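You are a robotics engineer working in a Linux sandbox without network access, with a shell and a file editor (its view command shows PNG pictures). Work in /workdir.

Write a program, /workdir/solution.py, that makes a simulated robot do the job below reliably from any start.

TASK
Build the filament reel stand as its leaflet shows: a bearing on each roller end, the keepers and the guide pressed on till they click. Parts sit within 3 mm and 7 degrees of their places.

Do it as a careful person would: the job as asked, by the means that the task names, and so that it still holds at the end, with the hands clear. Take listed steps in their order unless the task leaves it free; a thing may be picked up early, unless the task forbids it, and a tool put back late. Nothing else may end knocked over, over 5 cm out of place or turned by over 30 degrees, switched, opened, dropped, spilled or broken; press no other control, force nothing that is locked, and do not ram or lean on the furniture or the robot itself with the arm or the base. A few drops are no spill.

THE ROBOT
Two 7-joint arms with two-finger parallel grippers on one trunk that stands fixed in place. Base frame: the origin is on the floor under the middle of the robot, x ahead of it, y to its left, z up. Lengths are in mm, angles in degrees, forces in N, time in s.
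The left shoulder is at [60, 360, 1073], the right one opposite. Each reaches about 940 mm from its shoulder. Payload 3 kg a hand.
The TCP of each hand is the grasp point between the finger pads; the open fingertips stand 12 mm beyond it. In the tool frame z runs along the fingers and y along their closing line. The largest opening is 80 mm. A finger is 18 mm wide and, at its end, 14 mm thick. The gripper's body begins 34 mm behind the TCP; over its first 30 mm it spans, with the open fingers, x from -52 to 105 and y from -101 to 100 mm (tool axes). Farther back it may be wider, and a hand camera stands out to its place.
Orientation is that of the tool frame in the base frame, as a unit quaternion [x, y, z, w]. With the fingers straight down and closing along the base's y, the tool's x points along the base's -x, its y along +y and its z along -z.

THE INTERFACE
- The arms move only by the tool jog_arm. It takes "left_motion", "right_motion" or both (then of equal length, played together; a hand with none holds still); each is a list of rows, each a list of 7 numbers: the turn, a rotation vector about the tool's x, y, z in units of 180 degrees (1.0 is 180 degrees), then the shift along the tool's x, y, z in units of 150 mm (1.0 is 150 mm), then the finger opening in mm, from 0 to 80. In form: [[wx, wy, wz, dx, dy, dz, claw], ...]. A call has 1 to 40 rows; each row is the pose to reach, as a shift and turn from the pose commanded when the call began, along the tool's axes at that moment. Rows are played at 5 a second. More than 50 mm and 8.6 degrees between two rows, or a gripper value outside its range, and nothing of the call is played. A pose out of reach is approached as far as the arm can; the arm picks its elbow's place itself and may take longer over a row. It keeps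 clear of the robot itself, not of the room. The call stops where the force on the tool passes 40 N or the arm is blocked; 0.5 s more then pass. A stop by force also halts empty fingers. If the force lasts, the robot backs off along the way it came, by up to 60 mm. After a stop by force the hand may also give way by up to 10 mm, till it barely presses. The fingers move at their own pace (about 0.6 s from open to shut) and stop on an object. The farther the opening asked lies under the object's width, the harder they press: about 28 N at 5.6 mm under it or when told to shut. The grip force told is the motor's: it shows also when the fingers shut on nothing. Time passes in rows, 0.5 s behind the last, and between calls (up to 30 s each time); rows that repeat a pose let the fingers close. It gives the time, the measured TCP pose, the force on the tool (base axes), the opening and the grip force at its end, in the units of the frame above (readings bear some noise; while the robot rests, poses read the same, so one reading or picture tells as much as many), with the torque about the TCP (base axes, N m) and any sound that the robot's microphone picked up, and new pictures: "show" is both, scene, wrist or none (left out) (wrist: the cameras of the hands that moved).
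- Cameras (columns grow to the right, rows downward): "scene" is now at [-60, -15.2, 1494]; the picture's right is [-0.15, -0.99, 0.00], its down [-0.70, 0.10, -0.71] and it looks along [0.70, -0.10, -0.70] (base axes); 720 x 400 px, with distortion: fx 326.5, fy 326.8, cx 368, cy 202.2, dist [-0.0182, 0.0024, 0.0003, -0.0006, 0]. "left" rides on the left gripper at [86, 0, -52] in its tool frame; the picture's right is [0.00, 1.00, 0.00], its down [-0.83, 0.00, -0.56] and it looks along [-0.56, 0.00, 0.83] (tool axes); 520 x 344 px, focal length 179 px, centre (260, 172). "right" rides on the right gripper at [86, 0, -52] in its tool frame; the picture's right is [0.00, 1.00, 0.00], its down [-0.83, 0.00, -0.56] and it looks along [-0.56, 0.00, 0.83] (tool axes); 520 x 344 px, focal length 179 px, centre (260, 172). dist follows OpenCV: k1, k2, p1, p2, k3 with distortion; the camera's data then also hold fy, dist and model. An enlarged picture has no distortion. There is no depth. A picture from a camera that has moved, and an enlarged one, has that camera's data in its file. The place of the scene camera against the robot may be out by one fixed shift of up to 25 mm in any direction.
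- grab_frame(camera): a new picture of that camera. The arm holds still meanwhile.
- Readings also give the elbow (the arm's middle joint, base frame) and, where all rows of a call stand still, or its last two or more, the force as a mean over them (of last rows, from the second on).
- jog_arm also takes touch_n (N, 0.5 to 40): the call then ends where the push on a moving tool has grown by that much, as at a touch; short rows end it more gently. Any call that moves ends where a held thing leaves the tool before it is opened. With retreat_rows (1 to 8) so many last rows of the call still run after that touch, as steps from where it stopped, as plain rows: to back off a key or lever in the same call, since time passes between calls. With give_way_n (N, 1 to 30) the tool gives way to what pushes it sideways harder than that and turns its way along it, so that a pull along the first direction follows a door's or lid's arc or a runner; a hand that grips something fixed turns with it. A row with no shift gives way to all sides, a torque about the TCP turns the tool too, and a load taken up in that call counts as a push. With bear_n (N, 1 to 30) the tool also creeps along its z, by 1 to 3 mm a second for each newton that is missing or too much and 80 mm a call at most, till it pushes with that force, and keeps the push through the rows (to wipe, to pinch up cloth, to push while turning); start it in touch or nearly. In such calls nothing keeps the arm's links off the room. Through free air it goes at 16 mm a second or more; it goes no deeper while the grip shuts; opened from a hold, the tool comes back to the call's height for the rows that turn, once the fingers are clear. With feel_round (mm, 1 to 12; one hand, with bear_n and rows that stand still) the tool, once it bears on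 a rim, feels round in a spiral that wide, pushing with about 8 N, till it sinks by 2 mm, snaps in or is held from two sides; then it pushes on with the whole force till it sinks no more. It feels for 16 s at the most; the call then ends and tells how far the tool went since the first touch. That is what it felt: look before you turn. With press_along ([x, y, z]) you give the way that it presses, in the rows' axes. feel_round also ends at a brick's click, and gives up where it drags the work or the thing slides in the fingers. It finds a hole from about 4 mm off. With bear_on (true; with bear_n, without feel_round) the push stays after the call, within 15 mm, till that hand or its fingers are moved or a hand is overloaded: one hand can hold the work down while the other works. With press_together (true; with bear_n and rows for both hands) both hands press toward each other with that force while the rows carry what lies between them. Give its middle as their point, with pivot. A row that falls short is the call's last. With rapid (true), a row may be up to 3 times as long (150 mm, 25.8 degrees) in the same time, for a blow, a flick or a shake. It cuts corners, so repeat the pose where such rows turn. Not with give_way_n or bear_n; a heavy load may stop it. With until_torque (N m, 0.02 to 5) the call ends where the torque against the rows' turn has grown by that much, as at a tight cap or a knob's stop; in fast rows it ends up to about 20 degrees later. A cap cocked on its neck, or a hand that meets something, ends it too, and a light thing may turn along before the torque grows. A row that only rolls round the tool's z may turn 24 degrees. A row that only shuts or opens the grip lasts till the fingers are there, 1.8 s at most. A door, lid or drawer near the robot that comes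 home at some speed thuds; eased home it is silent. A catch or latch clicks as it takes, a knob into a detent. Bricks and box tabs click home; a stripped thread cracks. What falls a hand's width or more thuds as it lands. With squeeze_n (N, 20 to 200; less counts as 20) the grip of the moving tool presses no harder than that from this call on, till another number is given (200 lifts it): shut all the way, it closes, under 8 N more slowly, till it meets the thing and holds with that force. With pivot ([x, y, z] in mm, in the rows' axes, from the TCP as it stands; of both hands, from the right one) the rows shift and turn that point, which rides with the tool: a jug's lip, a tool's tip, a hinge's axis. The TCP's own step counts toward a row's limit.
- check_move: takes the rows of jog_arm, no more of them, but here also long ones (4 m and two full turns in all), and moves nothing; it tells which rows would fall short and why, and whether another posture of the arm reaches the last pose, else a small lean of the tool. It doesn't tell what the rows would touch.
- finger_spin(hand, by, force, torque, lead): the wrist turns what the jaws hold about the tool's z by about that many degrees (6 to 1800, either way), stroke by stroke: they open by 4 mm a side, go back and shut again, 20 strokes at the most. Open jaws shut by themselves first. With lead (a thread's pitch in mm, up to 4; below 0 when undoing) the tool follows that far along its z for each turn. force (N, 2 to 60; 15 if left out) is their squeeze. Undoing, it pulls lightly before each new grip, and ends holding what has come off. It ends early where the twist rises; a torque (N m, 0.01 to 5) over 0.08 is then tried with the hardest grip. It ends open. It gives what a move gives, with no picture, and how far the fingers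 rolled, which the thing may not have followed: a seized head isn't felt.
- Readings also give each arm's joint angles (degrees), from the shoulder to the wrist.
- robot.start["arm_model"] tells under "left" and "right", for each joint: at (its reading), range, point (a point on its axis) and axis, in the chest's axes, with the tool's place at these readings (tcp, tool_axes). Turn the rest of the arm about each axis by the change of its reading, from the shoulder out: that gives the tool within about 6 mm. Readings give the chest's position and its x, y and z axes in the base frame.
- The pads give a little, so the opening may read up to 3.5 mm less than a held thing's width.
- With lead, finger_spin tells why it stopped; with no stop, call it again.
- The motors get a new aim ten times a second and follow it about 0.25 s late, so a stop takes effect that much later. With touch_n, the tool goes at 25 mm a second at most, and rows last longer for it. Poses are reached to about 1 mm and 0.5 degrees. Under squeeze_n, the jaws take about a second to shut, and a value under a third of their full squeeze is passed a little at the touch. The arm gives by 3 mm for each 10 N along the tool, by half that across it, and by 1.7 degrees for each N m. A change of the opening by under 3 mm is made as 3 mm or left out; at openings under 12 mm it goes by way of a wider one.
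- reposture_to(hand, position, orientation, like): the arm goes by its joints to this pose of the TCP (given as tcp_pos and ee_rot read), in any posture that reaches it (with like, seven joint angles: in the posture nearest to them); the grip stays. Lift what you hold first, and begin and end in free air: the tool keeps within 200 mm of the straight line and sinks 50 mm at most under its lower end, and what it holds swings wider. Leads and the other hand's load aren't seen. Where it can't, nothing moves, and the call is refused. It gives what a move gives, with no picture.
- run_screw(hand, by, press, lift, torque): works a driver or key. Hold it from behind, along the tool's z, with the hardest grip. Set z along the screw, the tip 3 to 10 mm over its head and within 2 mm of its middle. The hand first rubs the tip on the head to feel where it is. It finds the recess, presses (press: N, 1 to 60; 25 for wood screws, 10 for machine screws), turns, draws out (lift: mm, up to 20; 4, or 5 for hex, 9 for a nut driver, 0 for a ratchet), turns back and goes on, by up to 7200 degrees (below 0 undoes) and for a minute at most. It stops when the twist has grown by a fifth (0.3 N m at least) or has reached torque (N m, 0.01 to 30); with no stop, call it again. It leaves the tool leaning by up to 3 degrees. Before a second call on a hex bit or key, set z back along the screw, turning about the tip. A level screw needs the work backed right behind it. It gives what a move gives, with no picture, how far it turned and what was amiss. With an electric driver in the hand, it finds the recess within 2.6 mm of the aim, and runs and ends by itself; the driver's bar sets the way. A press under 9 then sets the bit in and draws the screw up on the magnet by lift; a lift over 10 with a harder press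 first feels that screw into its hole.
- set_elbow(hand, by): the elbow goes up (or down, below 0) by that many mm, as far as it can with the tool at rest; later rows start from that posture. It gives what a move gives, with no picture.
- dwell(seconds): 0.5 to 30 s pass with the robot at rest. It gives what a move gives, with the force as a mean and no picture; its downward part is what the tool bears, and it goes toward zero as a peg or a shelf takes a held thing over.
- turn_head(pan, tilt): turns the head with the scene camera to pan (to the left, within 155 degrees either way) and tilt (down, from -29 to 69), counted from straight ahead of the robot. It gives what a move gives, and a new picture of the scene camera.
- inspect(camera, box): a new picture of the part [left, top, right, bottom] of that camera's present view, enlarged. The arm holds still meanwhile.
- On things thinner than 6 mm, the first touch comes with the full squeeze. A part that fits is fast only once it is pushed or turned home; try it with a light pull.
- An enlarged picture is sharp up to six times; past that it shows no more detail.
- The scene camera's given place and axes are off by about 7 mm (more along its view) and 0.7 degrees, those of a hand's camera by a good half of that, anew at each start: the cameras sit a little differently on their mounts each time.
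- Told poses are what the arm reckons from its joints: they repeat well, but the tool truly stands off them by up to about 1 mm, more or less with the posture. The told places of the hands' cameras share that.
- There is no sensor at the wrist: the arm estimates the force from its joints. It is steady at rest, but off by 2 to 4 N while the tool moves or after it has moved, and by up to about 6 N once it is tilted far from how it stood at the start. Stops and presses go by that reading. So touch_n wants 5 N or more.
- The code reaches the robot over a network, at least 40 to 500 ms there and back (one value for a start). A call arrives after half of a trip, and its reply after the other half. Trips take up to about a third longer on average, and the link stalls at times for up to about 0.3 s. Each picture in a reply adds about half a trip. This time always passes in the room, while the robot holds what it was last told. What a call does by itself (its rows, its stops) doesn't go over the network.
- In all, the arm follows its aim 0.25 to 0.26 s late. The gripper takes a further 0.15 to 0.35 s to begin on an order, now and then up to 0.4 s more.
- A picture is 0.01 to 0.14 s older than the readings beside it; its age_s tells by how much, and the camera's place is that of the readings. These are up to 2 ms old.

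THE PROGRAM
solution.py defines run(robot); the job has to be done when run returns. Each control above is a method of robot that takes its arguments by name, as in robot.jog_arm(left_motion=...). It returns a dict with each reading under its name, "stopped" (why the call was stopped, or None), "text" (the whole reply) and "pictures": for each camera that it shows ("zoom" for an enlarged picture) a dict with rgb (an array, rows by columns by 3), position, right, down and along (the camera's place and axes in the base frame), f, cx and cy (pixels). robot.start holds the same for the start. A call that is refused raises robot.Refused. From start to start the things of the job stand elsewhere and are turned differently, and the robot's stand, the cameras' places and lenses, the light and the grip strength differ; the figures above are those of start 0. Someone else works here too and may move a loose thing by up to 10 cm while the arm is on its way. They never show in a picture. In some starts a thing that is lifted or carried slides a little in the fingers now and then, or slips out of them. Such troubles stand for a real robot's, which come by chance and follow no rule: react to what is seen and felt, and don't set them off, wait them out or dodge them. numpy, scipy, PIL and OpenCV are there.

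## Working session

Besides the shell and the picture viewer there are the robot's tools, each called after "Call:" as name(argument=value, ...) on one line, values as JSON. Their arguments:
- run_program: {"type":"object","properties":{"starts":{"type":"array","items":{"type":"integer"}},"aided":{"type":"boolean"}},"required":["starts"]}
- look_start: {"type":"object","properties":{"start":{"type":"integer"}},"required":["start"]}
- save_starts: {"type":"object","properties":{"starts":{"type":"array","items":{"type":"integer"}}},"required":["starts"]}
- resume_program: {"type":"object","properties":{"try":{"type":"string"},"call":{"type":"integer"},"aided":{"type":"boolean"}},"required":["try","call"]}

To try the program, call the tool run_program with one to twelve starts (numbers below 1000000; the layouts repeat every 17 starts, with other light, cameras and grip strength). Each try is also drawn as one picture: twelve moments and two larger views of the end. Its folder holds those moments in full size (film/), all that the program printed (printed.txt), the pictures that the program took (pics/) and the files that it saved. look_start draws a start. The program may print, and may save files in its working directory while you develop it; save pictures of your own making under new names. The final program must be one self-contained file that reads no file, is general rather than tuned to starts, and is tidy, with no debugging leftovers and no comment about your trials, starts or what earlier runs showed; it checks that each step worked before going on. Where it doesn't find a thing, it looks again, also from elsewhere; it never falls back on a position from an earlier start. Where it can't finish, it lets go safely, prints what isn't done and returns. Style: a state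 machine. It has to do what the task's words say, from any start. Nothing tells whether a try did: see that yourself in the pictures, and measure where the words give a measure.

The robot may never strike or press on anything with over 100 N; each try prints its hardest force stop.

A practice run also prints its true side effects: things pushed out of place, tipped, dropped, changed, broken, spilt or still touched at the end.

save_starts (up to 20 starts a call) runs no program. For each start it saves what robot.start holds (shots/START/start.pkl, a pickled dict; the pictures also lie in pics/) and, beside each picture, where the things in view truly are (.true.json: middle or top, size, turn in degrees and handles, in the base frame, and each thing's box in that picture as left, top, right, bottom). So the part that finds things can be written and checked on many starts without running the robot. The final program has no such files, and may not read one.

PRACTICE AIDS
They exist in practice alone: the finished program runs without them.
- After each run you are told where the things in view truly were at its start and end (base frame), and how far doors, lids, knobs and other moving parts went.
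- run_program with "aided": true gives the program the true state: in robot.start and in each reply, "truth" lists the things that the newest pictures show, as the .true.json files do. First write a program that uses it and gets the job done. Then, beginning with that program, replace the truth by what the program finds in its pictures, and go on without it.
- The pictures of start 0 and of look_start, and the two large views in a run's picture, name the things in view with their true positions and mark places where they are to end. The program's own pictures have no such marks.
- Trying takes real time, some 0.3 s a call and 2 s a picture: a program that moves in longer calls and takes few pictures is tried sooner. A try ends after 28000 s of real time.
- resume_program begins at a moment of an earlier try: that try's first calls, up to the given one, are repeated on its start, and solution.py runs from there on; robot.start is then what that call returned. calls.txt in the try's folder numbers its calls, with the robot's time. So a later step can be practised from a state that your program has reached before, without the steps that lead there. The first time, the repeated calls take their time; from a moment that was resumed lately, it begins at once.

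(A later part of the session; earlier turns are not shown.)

```bash
cd /workdir; ls; wc -l src/*.py; cat tools/b.sh; ls tools exp
```

```text
__pycache__
exp
pics
runs
shots
solution.py
src
start0
tools
view
   109 src/a_math.py
   181 src/b_shape.py
   252 src/c_parts.py
   239 src/d_view.py
    65 src/e_kin.py
   189 src/f_hand.py
   144 src/g_room.py
   268 src/h_find.py
   465 src/i_plan.py
   224 src/j_work.py
   247 src/k_main.py
  2383 total
#!/bin/sh
cd /workdir; cat src/*.py "$@" > solution.py; python -m py_compile solution.py
exp:
b1.py
ba.py
base0.py
c2.py
col.py
collect1.py
dev.py
drop.py
f1.py
fing.py
fing2.py
g1.py
hand0.py
leaf.py
lib.py
m2.py
measure.py
models.py
off.py
p1.py
p2.py
p3.py
r1.py
r2.py
r3.py
r4.py
r5.py
ref.py
rel.py
rooms.pkl
t1.py
t2.py
t3.py
t_kin.py
tab.py
x1.py
x2.py
x3.py
x4.py
x5.py
x6.py
x7.py
x8.py
x9.py
y1.py

tools:
again.py
b.sh
bx.sh
ed.py
kymo.py
layouts.py
lg.sh
mont.py
ms.py
ov.py
rect.py
replay.py
res.py
sh.sh
side.py
tape.py
```

```bash
cd /workdir; cat src/a_math.py src/b_shape.py src/c_parts.py
```

```text
"""Builds the filament reel stand: cheeks, rollers, bearings, keepers, post and guide."""

import collections
import copy
import functools
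import itertools
from dataclasses import dataclass, field, replace

import cv2
import numpy as np
from scipy.spatial import cKDTree
from scipy.spatial.transform import Rotation


# ---------------------------------------------------------------- poses (4 x 4; mm and degrees)

def shift(x=0.0, y=0.0, z=0.0):
    pose = np.eye(4)
    pose[:3, 3] = x, y, z
    return pose


def turn(x=0.0, y=0.0, z=0.0):
    """The pose that turns by this rotation vector."""
    pose = np.eye(4)
    pose[:3, :3] = cv2.Rodrigues(np.radians([float(x), float(y), float(z)]))[0]
    return pose


def inverse(pose):
    back = np.eye(4)
    back[:3, :3] = pose[:3, :3].T
    back[:3, 3] = -pose[:3, :3].T @ pose[:3, 3]
    return back


def apply(pose, points):
    return np.asarray(points, float) @ pose[:3, :3].T + pose[:3, 3]


def place_of(pose):
    return pose[:3, 3].copy()


def turn_of(pose):
    return Rotation.from_matrix(pose[:3, :3]).as_rotvec(degrees=True)


def heading(vector):
    return float(np.degrees(np.arctan2(vector[1], vector[0])))


def wrap(angle):
    return (angle + 180.0) % 360.0 - 180.0


def length(vector):
    return np.linalg.norm(vector, axis=-1)


def unit(vector):
    vector = np.asarray(vector, float)
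    return vector / np.maximum(length(vector), 1e-12)[..., None]


def angle_between(a, b):
    return float(np.degrees(np.arccos(np.clip(unit(a) @ unit(b), -1.0, 1.0))))


def apart(a, b):
    """The distance and the angle between two poses."""
    return float(length(a[:3, 3] - b[:3, 3])), float(length(turn_of(inverse(a) @ b)))


def nudged(pose, step):
    """The pose shifted by step[:3] and turned about its own origin by step[3:], in outer axes."""
    moved = turn(*step[3:]) @ pose
    moved[:3, 3] = pose[:3, 3] + step[:3]
    return moved


def step_between(a, b):
    """The step that nudges pose a into pose b."""
    return np.r_[b[:3, 3] - a[:3, 3], turn_of(b @ inverse(a))]


def between(a, b, share):
    return nudged(a, share * step_between(a, b))


def line(start, end, pace, spin=6.0):
    """The poses from start (left out) to end, in steps of at most this shift and turn."""
    distance, angle = apart(start, end)
    count = int(max(1, np.ceil(distance / pace), np.ceil(angle / spin)))
    return [between(start, end, (k + 1) / count) for k in range(count)]


def levelled(pose, z):
    return shift(*pose[:2, 3], z) @ turn(z=heading(pose[:3, 0]))


def pose_from(axes, place):
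    pose = shift(*place)
    pose[:3, :3] = Rotation.from_matrix(np.transpose(axes)).as_matrix()
    return pose


UP = np.array([0.0, 0.0, 1.0])
DOWN = turn(y=180)


# ---------------------------------------------------------------- solid shapes

def loft(rings, caps=(True, True)):
    """The faces of a solid through these rings, which run anticlockwise seen from its last end."""
    rings = [np.asarray(ring, float) for ring in rings]
    faces = []
    for low, high in zip(rings, rings[1:]):
        faces += [[np.array([low[i - 1], low[i], high[i], high[i - 1]])] for i in range(len(low))]
    return faces + [[rings[0][::-1]]] * caps[0] + [[rings[-1]]] * caps[1]


def level(outline, z):
    return np.c_[outline, np.full(len(outline), z)]


def rectangle(half_x, half_y, z):
    return level([(-half_x, -half_y), (half_x, -half_y), (half_x, half_y), (-half_x, half_y)], z)


def arc(x, y, radius, first, last, count):
    angles = np.radians(np.linspace(first, last, count))
    return list(zip(x + radius * np.cos(angles), y + radius * np.sin(angles)))


def lathe(profile, count=32, caps=(True, True)):
    return loft([level(arc(0, 0, r, 0, 360, count + 1)[:-1], z) for r, z in profile], caps)


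def placed(pose, faces):
    return [[apply(pose, loop) for loop in face] for face in faces]


def block(x, y, z):
    outline = [(x[0], y[0]), (x[1], y[0]), (x[1], y[1]), (x[0], y[1])]
    return loft([level(outline, z[0]), level(outline, z[1])])


def slab(outline, y_from, y_to):
    """An anticlockwise outline in (x, z), drawn out along y."""
    return placed(turn(x=90), loft([level(outline, -y_to), level(outline, -y_from)]))


def plate(loops, z_from, z_to):
    """An anticlockwise outline followed by clockwise holes, drawn out along z."""
    faces = [[level(loop, z_to) for loop in loops], [level(loop[::-1], z_from) for loop in loops]]
    for loop in loops:
        faces += loft([level(loop, z_from), level(loop, z_to)], (False, False))
    return faces


def box_corners(low, high):
    return np.array(list(itertools.product(*zip(low, high))), float)


def spaced_along(tails, heads, spans, spacing):
    """Evenly spaced points along segments of these spans, and the segments' directions."""
    ends = np.cumsum(spans)
    marks = np.arange(spacing / 2, spans.sum(), spacing)
    segment = np.minimum(np.searchsorted(ends, marks), len(ends) - 1)
    back = (ends[segment] - marks) / spans[segment]
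    return heads[segment] - back[:, None] * (heads - tails)[segment], unit(heads - tails)[segment]


class Wires:
    """Bare edges, given as (tail, head) pairs, that hide nothing."""

    def __init__(self, segments):
        self.tails, self.heads = np.array(segments, float).transpose(1, 0, 2)

    def edge_points(self, eye, spacing):
        spans = length(unit(self.heads - eye) - unit(self.tails - eye))
        return spaced_along(self.tails, self.heads, spans, spacing)

    def hides(self, eye, points):
        return np.zeros(len(points), bool)


def circles(radii, z):
    rings = [level(arc(0, 0, radius, 0, 360, 49), z) for radius in radii]
    return Wires([pair for ring in rings for pair in zip(ring, ring[1:])])


class Group:
    """Several (shape, pose) pairs taken as one rigid shape."""

    def __init__(self, members):
        self.members = [(shape, pose, inverse(pose)) for shape, pose in members]

    def edge_points(self, eye, spacing):
        points, ways = [], []
        for shape, pose, back in self.members:
            own_points, own_ways = shape.edge_points(apply(back, eye), spacing)
            points.append(apply(pose, own_points))
            ways.append(own_ways @ pose[:3, :3].T)
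        return np.vstack(points), np.vstack(ways)

    def hides(self, eye, points):
        return np.any([shape.hides(apply(back, eye), apply(back, points))
                       for shape, _, back in self.members], 0)


class Shape:
    """Flat faces (each a list of loops), with the edges that a camera can see of them."""

    def __init__(self, faces):
        self.faces = faces
        self.normals = unit([np.cross(f[0], np.roll(f[0], -1, 0)).sum(0) for f in faces])
        self.offsets = np.array([n @ f[0].mean(0) for n, f in zip(self.normals, faces)])
        self.tails = np.vstack([loop for f in faces for loop in f])
        self.heads = np.vstack([np.roll(loop, -1, 0) for f in faces for loop in f])
        self.owner = np.concatenate([[i] * len(loop) for i, f in enumerate(faces) for loop in f])
        waiting, pairs = {}, []
        for i, (tail, head) in enumerate(zip(self.tails.round(3), self.heads.round(3))):
            twin = waiting.pop((tuple(head), tuple(tail)), None)
            if twin is None:
                waiting[tuple(tail), tuple(head)] = i
            else:
                pairs.append((i, twin))
        pairs = np.array(pairs)
        self.edges, self.sides = pairs[:, 0], self.owner[pairs]
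        bend = (self.normals[self.sides[:, 0]] * self.normals[self.sides[:, 1]]).sum(1)
        self.sharp = bend < np.cos(np.radians(40))
        self.low, self.high = self.tails.min(0), self.tails.max(0)
        self.middle, self.corners = (self.low + self.high) / 2, box_corners(self.low, self.high)
        self.vertices = np.unique(self.tails.round(2), axis=0)

    def cloud(self):
        """Points a few millimetres apart on all edges, on the top and on the long sides."""
        points = [self.vertices,
                  spaced_along(self.tails, self.heads, length(self.heads - self.tails), 2.0)[0]]
        for way in np.array([UP, (0, 1, 0), (0, -1, 0)]):
            ticks = [[middle] if flat else np.arange(low, high, 7)
                     for flat, low, middle, high in zip(way, self.low, self.middle, self.high)]
            points.append(self.hits(900 * way, np.array(list(itertools.product(*ticks)))))
        points = np.vstack(points)
        return points[np.unique(points // 4, axis=0, return_index=True)[1]]

    def skin(self):
        """A few dozen points spread over the faces."""
        dice = np.random.default_rng(0)
        points = [self.hits(eye, dice.uniform(self.low, self.high, (60, 3)))
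                  for eye in rectangle(500, 500, 900)]
        return dice.permutation(np.vstack(points))[:48]

    def hits(self, eye, points):
        shares = self.ray_shares(eye, points)
        return eye + (points - eye)[shares < np.inf] * shares[shares < np.inf, None]

    def edge_points(self, eye, spacing):
        """Points on the edges that face the eye, this many radians apart, and their directions."""
        front = (self.normals @ eye > self.offsets)[self.sides]
        edges = self.edges[(front[:, 0] != front[:, 1]) | (self.sharp & front[:, 0])]
        tails, heads = self.tails[edges], self.heads[edges]
        return spaced_along(tails, heads, length(unit(heads - eye) - unit(tails - eye)), spacing)

    def hides(self, eye, points):
        """Which of the points lie behind a face, seen from the eye."""
        return self.ray_shares(eye, points) < 1 - 0.4 / length(points - eye)

    def ray_shares(self, eye, points):
        """At what share of the way from the eye to each point its ray meets the shape."""
        height = self.normals @ eye - self.offsets
        sides = np.flatnonzero(height[self.owner] > 0)
        faces, firsts, owner = np.unique(self.owner[sides], return_index=True, return_inverse=True)
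        rays = (points - eye).astype(np.float32)
        if not len(sides):
            return np.full(len(rays), np.inf)
        tails, heads = self.tails[sides] - eye, self.heads[sides] - eye
        with np.errstate(divide="ignore", invalid="ignore"):
            share = (-height[faces] / (rays @ self.normals[faces].T)).astype(np.float32)
            across = unit(np.cross(self.normals[faces], (0.31, 0.53, 0.79)))
            hit = (share * (rays @ across.T.astype(np.float32)))[:, owner]
            rises = hit >= (tails * across[owner]).sum(1).astype(np.float32)
            spans = rises != (hit >= (heads * across[owner]).sum(1).astype(np.float32))
            beside = (rays @ np.cross(tails, heads).T.astype(np.float32) > 0) == rises
            inside = np.logical_xor.reduceat(spans & beside, firsts, axis=1) & (share > 0)
        return np.where(inside, share, np.inf).min(1)


# ---------------------------------------------------------------- the parts of the kit

TABLE = 740.0
WORKPLACE = np.array([670.0, -110.0, TABLE])
PAD_CORNER = np.array([-8.5, 0.0, 11.3])


def base_shape():
    """On its feet, the middle of the plate at the origin, the socket's tab toward +x."""
    def rounded(x, y, radius, quarters):
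        signs = [(-1, -1), (1, -1), (1, 1), (-1, 1)]
        return [point for q in quarters
                for point in arc(signs[q][0] * (x - radius), signs[q][1] * (y - radius), radius,
                                 180 + 90 * q, 270 + 90 * q, 5)]

    def well(x, y, top):
        return loft([rectangle(x + wider, y + wider, z) for wider, z in
                     [(3.4, 7.9), (3.4, top), (1.3, top), (0, top - 3), (0, 7.92)]])

    outline = (rounded(88.1, 62.1, 6, (0, 1)) + [(88.1, -19)] + rounded(122, 19, 6, (1, 2))
               + [(88.1, 19)] + rounded(88.1, 62.1, 6, (2, 3)))
    faces = plate([outline, rounded(62.1, 24, 10, range(4))[::-1]], 2.3, 7.9)
    for y in (-48, 48):
        faces += placed(shift(y=y), well(80.5, 6.27, 17))
    return Shape(faces + placed(shift(106), well(7.36, 7.36, 22)))


def cheek_shape():
    """Upright, with the bearing pockets toward +y."""
    def outline(half_width, height):
        points = [(-80, 0.1), (80, 0.1), (80, 39.9)]
        for x in (55, -55):
            points += [(x + half_width + 1.9, 39.9), (x + half_width, 36.9)]
            points += arc(x, height, half_width / np.cos(np.radians(15)), -15, -165, 6)
            points += [(x - half_width, 36.9), (x - half_width - 1.9, 39.9)]
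        return points + [(-80, 39.9)]

    faces = slab(outline(6.27, 25.9), -5.95, -2.46) + slab(outline(11.26, 25.6), -2.45, 5.95)
    for x in (-22, 22):
        faces += placed(shift(x), lathe([(2.97, 39.9), (2.97, 45.75), (2, 47)], 16))
    return Shape(faces)


def roller_shape():
    half = [(14.05, 37), (17, 39.1), (17, 41.05), (5.7, 41.05), (5.7, 46.4), (3.9, 46.4),
            (3.9, 52.5), (2.75, 54)]
    return Shape(lathe([(radius, -z) for radius, z in half[::-1]] + half, 24))


def bearing_shape():
    half = [(10.9, 3.4), (9.5, 3.4), (9.5, 3.2), (6.15, 3.2), (6.15, 3.4), (4.15, 3.4)]
    lower = [(radius, -z) for radius, z in half[::-1]]
    return Shape(lathe(lower + half + lower[:1], 32, (False, False)))


def keeper_shape():
    """The underside between its holes at the origin, the tabs toward +y."""
    holes = [arc(x, 0, 3.28, 360, 0, 17)[:-1] for x in (-22, 22)]
    faces = plate([[(-80, -6), (80, -6), (80, 9.27), (-80, 9.27)], *holes], 0, 8.5)
    for x in (-55, 55):
        faces += block((x - 12.1, x + 12.1), (6.4, 9.27), (-7.1, -0.01))
    return Shape(faces)


def post_shape():
    return Shape(loft([rectangle(half, half, z) for half, z in
                       [(7, 0), (7, 45.9), (4.05, 45.9), (4.05, 51.2), (3.1, 54)]]))


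def guide_shape():
    """Upright, with the eyelet along x."""
    body = placed(turn(z=90), slab([(-9, 0), (9, 0)] + arc(0, 18.8, 9, 0, 180, 13), -9, 9))
    return Shape(body + placed(shift(z=19.2) @ turn(y=90), lathe([(3.55, -9.9), (3.55, 9.9)], 16)))


def roller_board_shape():
    faces = block((-130, 130), (-68, 68), (0, 10))
    for x, y in itertools.product((-105, -50), (-32, 32)):
        faces += placed(shift(x, y), lathe([(7, 10), (7, 18), (3.7, 18), (3.7, 24)], 12))
    for x, y in itertools.product((37, 87), (-35, 35)):
        faces += block((x - 4, x + 4), (y - 20, y + 20), (10, 24))
    return Shape(faces)


def keeper_board_shape():
    faces = block((-88, 88), (-42, 42), (0, 10))
    for x, y in itertools.product((-36, 36), (-24, 24)):
        faces += block((x - 5, x + 5), (y - 6, y + 6), (10, 20.5))
    return Shape(faces)


@dataclass(eq=False)
class Grasp:
    """The tool's pose in a part's frame, and the ways in which closing fingers may tip the part.

    Not every grasp that moves a part can also seat it.
    """
    pose: np.ndarray
    width: float
    cost: float
    tips: tuple = ()
    seats: bool = True
    on_edges: bool = False
    by_corner: bool = False


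def fan(frame, width, tilts, cost=0.0, depth=None, **traits):
    """Grasps that close along the frame's y and lean about it, away from its z.

    The TCP lies on the frame's origin; with a depth, the fingertips end that far under it instead.
    """
    grasps = []
    for tilt in tilts:
        tool = DOWN @ turn(y=tilt)
        if depth is not None:
            tool = shift(z=-depth - apply(tool, [(-8.8, 0, 12), (8.8, 0, 12)])[:, 2].min()) @ tool
        grasps.append(Grasp(frame @ tool, width, cost + abs(tilt) / 30, **traits))
    return grasps


def corner_fan(height, width, tilts):
    """Leaning grasps with the lower corners of the pads at this height; the first is the best."""
    return [Grasp(shift(z=height) @ DOWN @ turn(y=tilt) @ shift(*-PAD_CORNER), width,
                  abs(tilt - tilts[0]) / 5, by_corner=True) for tilt in tilts]


@dataclass(eq=False)
class Kind:
    """A sort of part.

    twins: the turns that leave it looking the same; stances: the turns in which it can be stood on
    the table, the usual one first; tumbles: further turns in which it may come to lie; perch: the
    height of its origin on its board; entry: how deep it goes home; press: the force this takes.
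    """
    name: str
    shape: Shape
    colour: str = ""
    twins: list = field(default_factory=lambda: [turn()])
    stances: list = field(default_factory=lambda: [turn()])
    tumbles: list = field(default_factory=list)
    grasps: list = field(default_factory=list)
    perch: float = 0.0
    entry: float = 0.0
    press: float = 0.0
    clicks: bool = False

    @property
    def is_round(self):
        return len(self.twins) > 4

    @property
    def size(self):
        return self.shape.high - self.shape.low

    def lying(self, pose, floor=TABLE):
        return shift(z=floor - apply(pose, self.shape.vertices)[:, 2].min()) @ pose


HALF_TURNS = [turn(), turn(z=180)]
QUARTER_TURNS = [turn(z=z) for z in range(0, 360, 90)]
ALL_ROUND = [turn(z=z) @ turn(x=x) for x in (0, 180) for z in range(0, 360, 15)]
UPRIGHT_OR_ON_END = [turn(), turn(y=90), turn(y=-90)]
ROLLED = [turn(x=x) for x in range(30, 360, 30)]
CORNER_BITE = 2.4
SEAL = circles([9.47, 6.13], 3.3)
PIN_TIP = circles([2.75], 3.6)

BASE = Kind("base", base_shape(), "plain")
CHEEK = Kind("cheek", cheek_shape(), "blue", stances=UPRIGHT_OR_ON_END, tumbles=ROLLED,
             entry=9, press=10)
ROLLER = Kind("roller", roller_shape(), "plain", ALL_ROUND, [turn(y=90)], [turn(y=70)],
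              perch=30, entry=30)
BEARING = Kind("bearing", bearing_shape(), "plain", ALL_ROUND, [turn(), turn(y=30)],
               [turn(y=y) for y in (30, 60, 90)], perch=21.5)
KEEPER = Kind("keeper", keeper_shape(), "orange", stances=UPRIGHT_OR_ON_END, tumbles=ROLLED,
              perch=20.5, entry=7.1, press=30, clicks=True)
POST = Kind("post", post_shape(), "blue", QUARTER_TURNS, entry=14, press=10,
            tumbles=[turn(y=y) for y in (90, 65, 115)])
GUIDE = Kind("guide", guide_shape(), "orange", HALF_TURNS, entry=8, press=26, clicks=True,
             tumbles=[turn(x=90), turn(y=87), turn(x=55), turn(y=55)])
ROLLER_BOARD = Kind("roller board", roller_board_shape())
KEEPER_BOARD = Kind("keeper board", keeper_board_shape())

# Grasps for parts that stand as usual.
LEANS = (0, 10, -10, 20, -20, 30, -30, 40, 50)
TIPS = tuple(shift(z=35) @ turn(x=x) @ shift(z=-35) for x in (10, -10, 17, -17, 24, -24))
for half_turn in HALF_TURNS:
    for along in (0, -34, 34):
        CHEEK.grasps += fan(shift(along, 0, 35) @ half_turn, 12, LEANS, abs(along) / 20, tips=TIPS)
    for across in (-48, 48):
        BASE.grasps += fan(shift(0, across, 17) @ half_turn, 19.3, LEANS, 1, depth=6.5)
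    for along in (0, -12, 12):
        KEEPER.grasps += fan(shift(along, 1.6, 8.5) @ half_turn, 15.3, LEANS, abs(along) / 6, 5.7)
for along, above in itertools.product((0, -18, 18), (3, 7.5)):
    ROLLER.grasps += fan(turn(y=-90) @ shift(along, 0, above), 28, LEANS, abs(along) / 9 + above - 3)
POST.grasps += fan(shift(z=41), 14, LEANS + (60,))
GUIDE.grasps += fan(shift(z=14), 18, LEANS, depth=11.5)
GUIDE.grasps += fan(shift(z=14) @ turn(z=90), 18.5, LEANS, 1.5, depth=11.5)
BEARING.grasps += corner_fan(3.5 - CORNER_BITE, 22, (55, 50, 60))

# Grasps for parts that have tumbled, stand on end, or are turned awkwardly.
for half_turn in HALF_TURNS:
    for roll, along, depth in itertools.product((90, -90), (0, 35, -35, 73), (3.5, 0.5)):
        CHEEK.grasps += fan(shift(z=20) @ turn(x=roll) @ half_turn @ shift(along), 40, LEANS,
                            abs(along) / 40 + 3.5 - depth, depth, seats=False)
    for roll, width, depth in ((0, 15.3, 2), (180, 15.3, 2), (90, 8.5, 4), (-90, 8.5, 4),
                               (-30, 17.5, 4.5)):
        for along in (0, 32, -32):
            KEEPER.grasps += fan(shift(0, 1.6, 4.25) @ turn(x=roll) @ half_turn @ shift(along),
                                 width, LEANS, 1 + abs(along) / 40, depth, on_edges=roll == -30,
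                                 seats=roll == -30 and not along)
    CHEEK.grasps += fan(half_turn @ shift(72, 0, 31), 12, (45, 55), seats=False)
    KEEPER.grasps += fan(shift(y=1.6) @ half_turn @ shift(70), 15.3, (42, 50), depth=2, seats=False)
for twist in (20, -20, 45):
    POST.grasps += fan(shift(z=41) @ turn(z=twist), 19, LEANS + (60,), 1,
                       seats=False, on_edges=True)
    for quarter_turn in QUARTER_TURNS[:2]:
        GUIDE.grasps += fan(shift(z=14) @ quarter_turn @ turn(z=twist), 24, LEANS, 1, depth=9,
                            seats=False, on_edges=True)
for lean, half_turn in itertools.product(LEANS, HALF_TURNS):
    toward_top = bool(lean * half_turn[0, 0] >= 30)
    POST.grasps += fan(shift(z=39) @ turn(y=-90) @ half_turn, 14, [lean], 1, 4.5, seats=toward_top)
    for quarter_turn, width in zip(QUARTER_TURNS, (18, 19)):
        GUIDE.grasps += fan(shift(z=14) @ quarter_turn @ turn(y=-90) @ half_turn, width, [lean],
                            1, 6.5, seats=toward_top)
BEARING.grasps += fan(turn(), 22, LEANS, depth=1.6, seats=False)

# Where the shut fingertips can bear: on top of a part, and on the face of a seated bearing.
TOP = Kind("top", None, twins=[turn(z=z) for z in range(0, 360, 30)],
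           grasps=fan(turn(), 0, (0, 25, -25, 40, 55), depth=0))
FACE = Kind("face", None, twins=QUARTER_TURNS, grasps=corner_fan(3.5, 0, (75, 82, 65, 55)))

# The leaflet's steps: a kind of part, and its places in the base's frame.
STEPS = [
    (CHEEK, [side @ shift(0, 48, 8) for side in HALF_TURNS]),
    (ROLLER, [shift(x, 0, 33.6) @ turn(z=90) @ turn(y=90) for x in (-55, 55)]),
    (BEARING, [side @ shift(x, 50.4, 33.6) @ turn(z=90) @ turn(y=90)
               for side in HALF_TURNS for x in (-55, 55)]),
    (KEEPER, [side @ shift(0, 48, 48) for side in HALF_TURNS]),
    (POST, [shift(106, 0, 8)]),
    (GUIDE, [shift(106, 0, 54)]),
]
COUNTS = {BASE: 1, **{kind: len(seats) for kind, seats in STEPS}}

# Where the boards carry their parts.
PERCHES = {
    ROLLER_BOARD: {BEARING: [(x, y) for x in (-105, -50) for y in (-32, 32)],
                   ROLLER: [(62, -35), (62, 35)]},
    KEEPER_BOARD: {KEEPER: [(0, -24), (0, 24)]},
}
```

```bash
cd /workdir; cat src/d_view.py src/e_kin.py src/f_hand.py
```

```text
# ---------------------------------------------------------------- fitting shapes to pictures

def find_edges(rgb):
    """The places (to a fraction of a pixel) and the normals of a picture's edges."""
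    smooth = cv2.GaussianBlur(rgb.astype(np.float32), (0, 0), 1.0)
    gx, gy = cv2.Scharr(smooth, -1, 1, 0) / 32, cv2.Scharr(smooth, -1, 0, 1) / 32
    xx, xy, yy = (gx * gx).mean(2), (gx * gy).mean(2), (gy * gy).mean(2)
    slope = np.sqrt((xx + yy) / 2 + np.hypot((xx - yy) / 2, xy))
    angle = 0.5 * np.arctan2(2 * xy, xx - yy)
    normal = np.dstack([np.cos(angle), np.sin(angle)])
    grid = np.dstack(np.meshgrid(*map(np.arange, slope.shape[::-1]))).astype(np.float32)
    ahead, behind = (cv2.remap(slope, grid + way * normal, None, cv2.INTER_LINEAR)
                     for way in (1, -1))
    contrast = slope / np.sqrt(smooth.mean(2) + 40)
    peak = (slope > ahead) & (slope >= behind) & (contrast > max(0.08, 2.6 * np.median(contrast)))
    peak[:2] = peak[-2:] = peak[:, :2] = peak[:, -2:] = False
    offset = 0.5 * (behind - ahead)[peak] / (behind - 2 * slope + ahead - 1e-6)[peak]
    return grid[peak] + offset[:, None] * normal[peak], normal[peak]


def grown(mask, margin):
    """The mask grown by so many pixels, or shrunk where the margin is below zero."""
    disc = cv2.getStructuringElement(cv2.MORPH_ELLIPSE, (2 * abs(int(margin)) + 1,) * 2)
    return (cv2.dilate if margin > 0 else cv2.erode)(mask.astype(np.uint8), disc) > 0


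def blobs(mask, least):
    """The connected patches of a mask that have at least so many pixels, the largest first."""
    _, labels, stats, _ = cv2.connectedComponentsWithStats(mask.astype(np.uint8))
    return [labels == i for i in np.argsort(-stats[:, 4]) if i and stats[i, 4] >= least]


def edge_keys(spots, normals):
    """Coordinates in which edges are close only where they also run the same way."""
    x, y = normals.T
    return np.c_[spots, 4 * (x * x - y * y), 8 * x * y]


def sectors(normals):
    return np.arctan2(normals[:, 1], normals[:, 0]) * 8 / np.pi % 8


class View:
    """A picture with its camera's pose, and the (shape, pose) pairs that may hide things in it."""

    def __init__(self, picture, pose, covers=()):
        self.rgb, self.pose, self.covers = picture["rgb"], pose, list(covers)
        self.eye, self.focal = place_of(pose), picture["f"]
        self.centre = np.array([picture["cx"], picture["cy"]]) - 0.5
        self.size = np.array(self.rgb.shape[1::-1])
        self.grid = np.dstack(np.meshgrid(*map(np.arange, self.size)))
        logs = np.log(cv2.GaussianBlur(self.rgb.astype(np.float32), (0, 0), 0.8) + 6)
        self.tints = logs[..., [0, 2]] - logs[..., [1]]
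        spots, normals = find_edges(self.rgb)
        self.spots, self.normals = np.vstack([spots, (0, 0)]), np.vstack([normals, (1, 0)])
        self.tree = cKDTree(edge_keys(self.spots, self.normals))
        self.gaps = np.array([self.gap_map(sector) for sector in range(8)])

    def gap_map(self, sector):
        """For each pixel, the distance to the next edge that runs this way."""
        alike = np.abs((sectors(self.normals) - sector + 4) % 8 - 4) < 1
        free = np.ones(self.rgb.shape[:2], np.uint8)
        free[tuple(self.spots[alike].round().astype(int).T[::-1])] = 0
        return cv2.distanceTransform(free, cv2.DIST_L2, 3)

    def pixels(self, points):
        local = apply(inverse(self.pose), points)
        return self.centre + self.focal * local[..., :2] / np.maximum(local[..., 2:], 1.0)

    def rays(self, pixels):
        flat = (np.asarray(pixels, float) - self.centre) / self.focal
        return np.concatenate([flat, np.ones_like(flat[..., :1])], -1) @ self.pose[:3, :3].T

    def on_level(self, pixels, z):
        rays = self.rays(pixels)
        return self.eye + rays * (z - self.eye[2]) / np.minimum(rays[..., 2:], -1e-3)

    def frames(self, points):
        pixels = self.pixels(points)
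        return ((pixels > 2) & (pixels < self.size - 3)).all(-1)

    def shows(self, points, covers=()):
        """Which of the points are in the picture and not hidden."""
        seen = self.frames(points)
        for shape, pose in [*covers, *self.covers]:
            back = inverse(pose)
            seen[seen] = ~shape.hides(apply(back, self.eye), apply(back, points[seen]))
        return seen

    def silhouette(self, solids, margin=0):
        """The pixels that these (shape, pose) pairs cover, grown by a margin."""
        mask = np.zeros(self.rgb.shape[:2], np.uint8)
        for shape, pose in solids:
            pixels = (8 * self.pixels(apply(pose, shape.tails))).astype(np.int32)
            for face in shape.faces:
                *loops, pixels = np.split(pixels, np.cumsum([len(loop) for loop in face]))
                cv2.fillPoly(mask, loops, 1, shift=3)
        return grown(mask, margin)

    def hull(self, pixels):
        outline = cv2.convexHull(np.clip(pixels, -5000, 5000).astype(np.int32))
        return cv2.fillConvexPoly(np.zeros(self.rgb.shape[:2], np.uint8), outline, 1) > 0

    def painted(self, colour, wood):
        """The pixels of a colour, judged against the wood's tint. Plain is white, grey or black."""
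        red, blue = np.moveaxis(self.tints - wood, -1, 0)
        cool = 0.87 * blue - 0.5 * red
        return {"orange": red > 0.2, "blue": cool > 0.52, "plain": np.abs(cool - 0.35) < 0.17,
                "wood": (red < 0.2) & (cool < 0.18)}[colour]

    def read(self, image, points):
        """The values of an image of this view's size where these points lie."""
        pixels = np.clip(self.pixels(points) + 0.5, 0, self.size - 1).astype(int)
        return image[pixels[..., 1], pixels[..., 0]]


class Outline:
    """The edge points of a shape that a view should show, in the shape's own frame."""

    def __init__(self, view, shape, pose, covers, count):
        self.view = view
        points, ways = shape.edge_points(apply(inverse(pose), view.eye), 2.5 / view.focal)
        inside = np.flatnonzero(view.frames(apply(pose, points)))
        tried = inside[::max(1, len(inside) // (2 * count))]
        seen = tried[view.shows(apply(pose, points[tried]), [(shape, pose), *covers])]
        self.pixel_length = 2.5 * len(seen) * len(inside) / max(1, len(tried))
        self.points, self.ways = points[seen], ways[seen]
        self.sectors = sectors(self.drawn(pose)[1]).round().astype(int) % 8
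        self.weights = np.bincount(self.sectors, minlength=8)[self.sectors] ** -0.5
        self.weights /= max(self.weights.sum(), 1e-9)

    def drawn(self, pose):
        pixels = self.view.pixels(apply(pose, self.points))
        run = unit(self.view.pixels(apply(pose, self.points + 0.1 * self.ways)) - pixels)
        return pixels, run[:, ::-1] * (-1, 1)

    def misfits(self, poses, reach):
        """For many poses at once, how far the outline lies from edges: 0 on them, 1 beyond reach."""
        view = self.view
        local = (inverse(view.pose) @ poses)[:, :3].astype(np.float32)
        local = local @ np.c_[self.points, np.ones(len(self.points))].T.astype(np.float32)
        scale = np.float32(view.focal) / np.maximum(local[:, 2], 1)
        column, row = (np.clip(local[:, i] * scale + np.float32(view.centre[i] + 0.5),
                               0, view.size[i] - 1).astype(np.int32) for i in (0, 1))
        return np.minimum(view.gaps[self.sectors, row, column], reach) @ self.weights / reach

    def matched(self, pose, frame):
        """Each point's signed distance to its edge, and how a step in the frame changes that."""
        view = self.view
        pixels, normals = self.drawn(pose)
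        nearest = view.tree.query(edge_keys(pixels, normals))[1]
        offsets = view.spots[nearest] - pixels
        gaps = (offsets * normals).sum(1)
        astray = (np.abs((view.normals[nearest] * normals).sum(1)) < 0.9)
        gaps[astray | (length(offsets) > 1.3 * np.abs(gaps) + 1.5)] = 1e3
        points = apply(pose, self.points)
        depth = np.maximum((points - view.eye) @ view.pose[:3, 2], 1.0)
        pull = np.c_[normals * view.focal, -(normals * (pixels - view.centre)).sum(1)]
        pull = pull / depth[:, None] @ view.pose[:3, :3].T @ frame[:3, :3]
        return gaps, np.c_[pull, np.radians(np.cross(apply(inverse(frame), points), pull))]


class Fit:
    """Seeks a rigid thing near a guess, in one or more (view, shape) sights.

    The spread gives the guess's doubt as shifts along and turns about the axes of the frame.
    The score is the share of the outline that was found as edges.
    """

    def __init__(self, sights, guess, spread, frame=None, covers=(), effort=12000):
        self.guess, self.spread = guess, np.array(spread, float)
        self.frame = shift(*place_of(guess)) if frame is None else frame
        self.pose, self.score, self.merit, self.stray = guess, 0.0, 0.0, 0.0
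        if not self.trace(sights, covers, 70):
            return
        starts, reach = self.search(effort)
        steps = [self.refine(start, np.geomspace(1.5 * reach, 2, 7)) for start in starts]
        step = max(steps, key=lambda step: self.support(step) - self.penalty(step))
        self.pose = self.posed(step)
        if self.trace(sights, covers, 350):
            step = self.refine(step, (3, 2.5, 2, 2, 2))
            self.pose, self.score = self.posed(step), self.support(step)
            self.merit, self.stray = self.score - self.penalty(step), length(step / self.spread)

    def trace(self, sights, covers, count):
        outlines = [Outline(view, shape, self.pose, covers, count) for view, shape in sights]
        self.outlines = [outline for outline in outlines if outline.pixel_length > 30]
        self.pixel_length = sum(outline.pixel_length for outline in self.outlines)
        return bool(self.outlines)

    def posed(self, steps):
        moves = np.broadcast_to(np.eye(4), steps.shape[:-1] + (4, 4)).copy()
        moves[..., :3, :3] = Rotation.from_rotvec(steps[..., 3:], degrees=True).as_matrix()
        moves[..., :3, 3] = steps[..., :3]
        return self.frame @ moves @ inverse(self.frame) @ self.guess

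    def penalty(self, steps):
        return 0.004 * length(steps / self.spread) ** 2

    def matched(self, step):
        pose, frame = self.posed(step), self.frame @ shift(*step[:3])
        gaps, rates = zip(*[outline.matched(pose, frame) for outline in self.outlines])
        weights = np.concatenate([outline.weights for outline in self.outlines])
        return np.concatenate(gaps), np.vstack(rates) * self.spread, weights / weights.sum()

    def search(self, effort):
        """The most promising steps on a grid over the whole spread, and the grid's width."""
        _, rates, weights = self.matched(np.zeros(6))
        _, sways, ways = np.linalg.svd(rates * np.sqrt(weights)[:, None], full_matrices=False)
        pitch = 1.5
        while np.prod(2 * np.round(2.7 * sways / pitch) + 1) > 2 * effort:
            pitch *= 1.1
        ticks = [np.arange(-n, n + 1) for n in np.round(2.7 * sways / pitch)]
        cells = np.stack(np.meshgrid(*ticks), -1).reshape(-1, 6)
        cells = cells[length(cells * pitch / (sways + 1e-9)) < 3.4]
        steps = cells * pitch / (sways + 1e-9) @ ways * self.spread
        reach, poses = max(3.0, 1.6 * pitch), self.posed(steps)
        costs = np.mean([outline.misfits(poses, reach) for outline in self.outlines], 0)
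        costs += self.penalty(steps)
        starts = []
        while len(starts) < 3 + effort // 2000 and costs.min() < np.inf:
            best = costs.argmin()
            starts.append(steps[best])
            costs[length(cells - cells[best]) < 1.8] = np.inf
        return starts, reach

    def refine(self, step, gates):
        for gate in gates:
            gaps, rates, weights = self.matched(step)
            weights = weights * np.maximum(1 - (gaps / gate) ** 2, 0) ** 2 * 250 / gate ** 2
            pull = rates.T @ (weights * gaps) - step / self.spread
            step = step + np.linalg.solve(rates.T * weights @ rates + np.eye(6), pull) * self.spread
        return step

    def support(self, step):
        gaps, _, weights = self.matched(step)
        return float(np.maximum(1 - (gaps / 2) ** 2, 0) @ weights)


# ---------------------------------------------------------------- the arm's kinematics

class Chain:
    """The joints of one arm, as robot.start tells them."""

    EASY = np.array([0.0, 30.0, 0.0, 100.0, 0.0, 55.0, -45.0])

    def __init__(self, model, chest):
        self.at = np.array(model["at"], float)
        self.low, self.high = np.array(model["range"], float).T
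        self.points = apply(chest, model["point"])
        self.axes = unit(model["axis"]) @ chest[:3, :3].T
        tool = shift(*model["tcp"])
        tool[:3, :3] = Rotation.from_matrix(np.array(model["tool_axes"]).T).as_matrix()
        self.tool = chest @ tool
        self.shoulder = self.points[0]

    def forward(self, joints):
        """The tool's pose, and a point and the axis of each joint."""
        rotation, offset = np.eye(3), np.zeros(3)
        points, axes = np.empty((7, 3)), np.empty((7, 3))
        for i, angle in enumerate(np.radians(joints - self.at)):
            points[i], axes[i] = rotation @ self.points[i] + offset, rotation @ self.axes[i]
            rotation = rotation @ cv2.Rodrigues(self.axes[i] * angle)[0]
            offset = points[i] - rotation @ self.points[i]
        pose = shift(*offset)
        pose[:3, :3] = rotation
        return pose @ self.tool, points, axes

    def follow(self, target, joints, free=slice(None), rounds=25):
        """The joints nearest to these that reach the target, or None."""
        joints = np.array(joints, float)
        for _ in range(rounds):
            pose, points, axes = self.forward(joints)
            spin = cv2.Rodrigues(target[:3, :3] @ pose[:3, :3].T)[0].ravel()
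            error = np.r_[(target[:3, 3] - pose[:3, 3]) / 300, spin]
            if length(error) < 5e-4:
                return joints
            rates = np.c_[np.cross(axes, pose[:3, 3] - points) / 300, axes][free]
            step = rates @ np.linalg.solve(rates.T @ rates + 4e-4 * np.eye(6), error)
            joints[free] += np.degrees(step) / max(1.0, np.abs(step).max() / 0.5)
        return None

    def solve(self, target, swivel=0.0):
        """An elbow-up posture that reaches the target with the third joint at swivel, or None."""
        flange = apply(target, (0, 0, -207)) - self.shoulder
        along = flange @ target[:3, 2]
        if np.hypot(np.sqrt(flange @ flange - along ** 2) - 88, along) > 722:
            return None
        joints = self.EASY.copy()
        joints[0], joints[2] = heading(flange) * self.axes[0, 2] - swivel / 2, swivel
        pose, _, axes = self.forward(joints)
        joints[6] += wrap(heading(target[:3, 1]) - heading(pose[:3, 1])) * np.sign(axes[6, 2])
        joints = self.follow(target, joints, [0, 1, 3, 4, 5, 6])
        if joints is not None:
            joints[6] = self.EASY[6] + wrap(joints[6] - self.EASY[6])
        return joints

    def slack(self, joints):
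        """The degrees left to the nearest joint limit, or to the stretched elbow."""
        if joints is None:
            return -1.0
        return float(min((joints - self.low).min(), (self.high - joints).min(), joints[3] - 43))


# ---------------------------------------------------------------- one hand with its camera

class Setback(Exception):
    """Something did not go as planned."""


PALM = [((-22, -103, -55), (22, 103, -34)), ((-28, -103, -160), (28, 103, -55)),
        ((-45, -45, -160), (45, 45, -100)), ((-53, -20, -86), (-22, 20, -37)),
        ((28, -13, -92), (100, 13, -70)), ((79, -14, -75), (106, 14, -47))]
FINGER = [((-8.8, 0, -6), (8.8, 15, 12)), ((-10, 8, -16), (10, 22, -6)),
          ((-11, 13, -34), (11, 28, -16))]
FINGER_EDGES = np.array([
    [(7.52, 2, 10.5), (7.52, 11, 10.6)], [(8.69, 9.39, 8), (8.7, 9.37, -4.9)],
    [(8.6, 14.27, 8), (8.55, 14.38, -4.5)], [(8.71, 0.6, -5.52), (8.71, 7.5, -5.52)],
    [(-8.7, 1.5, -5.6), (-8.7, 7, -5.6)], [(8.65, 15.52, -5.61), (9.89, 23.65, -19.72)],
    [(-9.21, 8.22, -6.34), (-9.99, 13.32, -15.14)], [(8, 7.98, -5.94), (-8, 7.98, -5.94)],
    [(8.78, 8.3, -6.46), (9.98, 16.23, -20.32)]])


def both_fingers(pairs, opening):
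    """Pairs of points on one finger, as they lie on both fingers at this opening."""
    one = np.array(pairs, float) + (0, opening / 2, 0)
    return np.vstack([one, one * (1, -1, 1)])


def finger_boxes(opening):
    return np.sort(both_fingers(FINGER, opening), axis=1)


def camera_pose(picture):
    return pose_from([picture["right"], picture["down"], picture["along"]], picture["position"])


@dataclass
class Load:
    """A thing in the fingers; hold is its pose in the tool's frame."""
    thing: "Thing"
    grasp: Grasp
    hold: np.ndarray
    tries: int = 0


class Hand:
    """Moves one arm. aim is where the tool is sent, pose is where it is measured."""

    def __init__(self, robot, side):
        start = robot.start
        self.robot, self.side = robot, side
        self.chain = Chain(start["arm_model"][side],
                           pose_from(start["chest axes"], start["chest position"]))
        self.load = None
        self.clicked = self.calibrated = False
        self.offset, self.sightings = np.zeros(3), 0
        self.read(start)
        self.aim, self.opening = self.pose, min(self.width, 80.0)
        picture = start["pictures"][side]
        self.mount = self.told_mount = inverse(self.pose) @ camera_pose(picture)
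        self.lens = View(picture, np.eye(4))

    def read(self, reply):
        def own(name):
            return reply[f"{self.side}_{name}"]

        axes = Rotation.from_quat(own("ee_rot")).as_matrix().T
        self.measure(pose_from(axes, own("tcp_pos") + self.offset))
        self.joints, self.width = np.array(own("joint angles")), own("opening")
        self.stopped, self.told, self.sighted = reply.get("stopped"), reply.get("text", ""), False
        self.clicked |= any(text.startswith("heard") and ("snap" in text or "click" in text)
                            for text in self.told.splitlines())

    def measure(self, pose):
        self.pose = pose
        if self.load:
            self.load.thing.pose = pose @ self.load.hold

    def play(self, poses, openings=(), **options):
        """Goes through these poses; tells whether a touch ended the move."""
        openings = iter(openings)
        for first in range(0, len(poses), 40):
            batch = poses[first:first + 40]
            rows = [np.r_[turn_of(move) / 180, place_of(move) / 150, next(openings, self.opening)]
                    for move in inverse(self.aim) @ np.array(batch)]
            motion = {f"{self.side}_motion": np.array(rows).tolist()}
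            self.read(self.robot.jog_arm(**motion, **options))
            self.arrive(batch[-1], may_stop=bool(options))
            if self.stopped:
                return True
        return False

    def arrive(self, target, may_stop=False):
        fell_short = "out of reach" in self.told
        self.aim = self.pose if self.stopped or fell_short else target
        if self.load and self.width < self.opening + 1.5:
            self.load.thing.lost, name, self.load = True, self.load.thing.kind.name, None
            raise Setback(f"the {name} left the {self.side} hand")
        if self.stopped and not may_stop:
            raise Setback(self.stopped)
        if fell_short and max(apart(self.pose, target)) > 4:
            raise Setback(f"the {self.side} arm falls short of its goal")

    def go(self, target, pace=25.0, **options):
        return self.play(line(self.aim, target, pace), **options)

    def through(self, *stops, pace=25.0):
        self.play([pose for a, b in zip([self.aim, *stops], stops) if max(apart(a, b)) > 0.01
                   for pose in line(a, b, pace)])

    def back_off(self, offset, pace):
        """Leaves a contact. The arm first has to unbend, so it may take more than one move."""
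        target = shift(*offset) @ self.aim
        for _ in range(3):
            self.go(target, pace)
            self.aim, self.sightings = self.pose, 0
            if apart(self.pose, target)[0] < 3:
                break

    def press(self, force):
        self.aim = self.pose
        self.play([self.aim] * 6, bear_n=force, give_way_n=4,
                  press_along=(-UP @ self.pose[:3, :3]).tolist())
        self.aim = self.pose

    def grip(self, opening, gently=False):
        """Moves the fingers; gently, they go in small steps that jolt nothing."""
        if opening > self.width:
            self.load = None
        if opening != self.opening:
            count = max(1, int(abs(opening - self.opening) / 3) * gently)
            steps, self.opening = np.linspace(self.opening, opening, count + 1)[1:], float(opening)
            self.play([self.aim] * count, steps)

    def swing(self, target, joints, stride=65):
        """Goes by the joints, in stages, to this posture; tells whether the robot found a way."""
        count = int((np.abs(joints - self.joints) * ([1] * 6 + [0.75])).max() / stride) + 1
        stages = np.linspace(self.joints, joints, count + 1)[1:]
        for stage, pose in zip(stages, [self.chain.forward(j)[0] for j in stages[:-1]] + [target]):
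            try:
                self.read(self.robot.reposture_to(
                    hand=self.side, position=(place_of(pose) - self.offset).tolist(),
                    orientation=Rotation.from_matrix(pose[:3, :3]).as_quat().tolist(),
                    like=stage.tolist()))
            except self.robot.Refused:
                note("refused", place_of(self.pose), place_of(pose), self.joints, stage)
                return stride > 25 and self.swing(target, joints, 25)
            self.sightings = 0
            self.arrive(pose)
        return True

    def look(self, points, margin=6.0):
        """An enlarged view of these points, with a margin in pixels of the whole picture."""
        eye, whole = self.pose @ self.mount, self.lens.size
        pixels = np.clip(self.lens.pixels(apply(inverse(eye), points)), 0, whole)
        share = np.clip(((np.ptp(pixels, axis=0) + 2 * margin) / whole).max(), 1 / 6, 1)
        corner = (pixels.min(0) + pixels.max(0) - share * whole) / 2
        corner = np.clip(corner, 0, (1 - share) * whole)
        return self.picture(corner, corner + share * whole)

    def overview(self):
        return self.picture((0, 0), self.lens.size)

    def picture(self, corner, far_corner):
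        """Takes a view. Its camera's place tells the tool's pose better than the readings do."""
        box = np.r_[corner, far_corner].round().astype(int).tolist()
        picture = self.robot.inspect(camera=self.side, box=box)["pictures"]["zoom"]
        pose = camera_pose(picture) @ inverse(self.told_mount)
        if not self.sighted:
            self.sighted, self.sightings = True, min(self.sightings + 1, 5)
            self.offset = self.offset + (place_of(pose) - place_of(self.pose)) / self.sightings
            self.aim = shift(*(place_of(pose) - place_of(self.aim)) / self.sightings) @ self.aim
        self.measure(pose)
        boxes = [*finger_boxes(self.width + 1) + [(-0.7, 0, -0.7), (0.7, 0, 0)],
                 ((-24, -103, -50), (24, 103, -33))]
        gripper = Shape([face for low, high in boxes for face in block(*zip(low, high))])
        return View(picture, pose @ self.mount, [(gripper, pose)])

    def calibrate(self):
        """Finds where the camera really sits, from how it sees the open fingers."""
        self.grip(80)
        sights = []
        for edges in np.split(both_fingers(FINGER_EDGES, self.width), 2):
            view = self.look(apply(self.pose, edges[:5].reshape(-1, 3)), margin=22)
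            view.pose, view.eye, view.covers = self.mount, place_of(self.mount), []
            sights.append((view, Wires(edges)))
        fit = Fit(sights, np.eye(4), (4.5, 4.5, 4.5, 0.5, 0.5, 0.5), effort=30000)
        note("calibrate", fit)
        if fit.score > 0.65:
            self.mount, self.calibrated = inverse(fit.pose) @ self.mount, True
```

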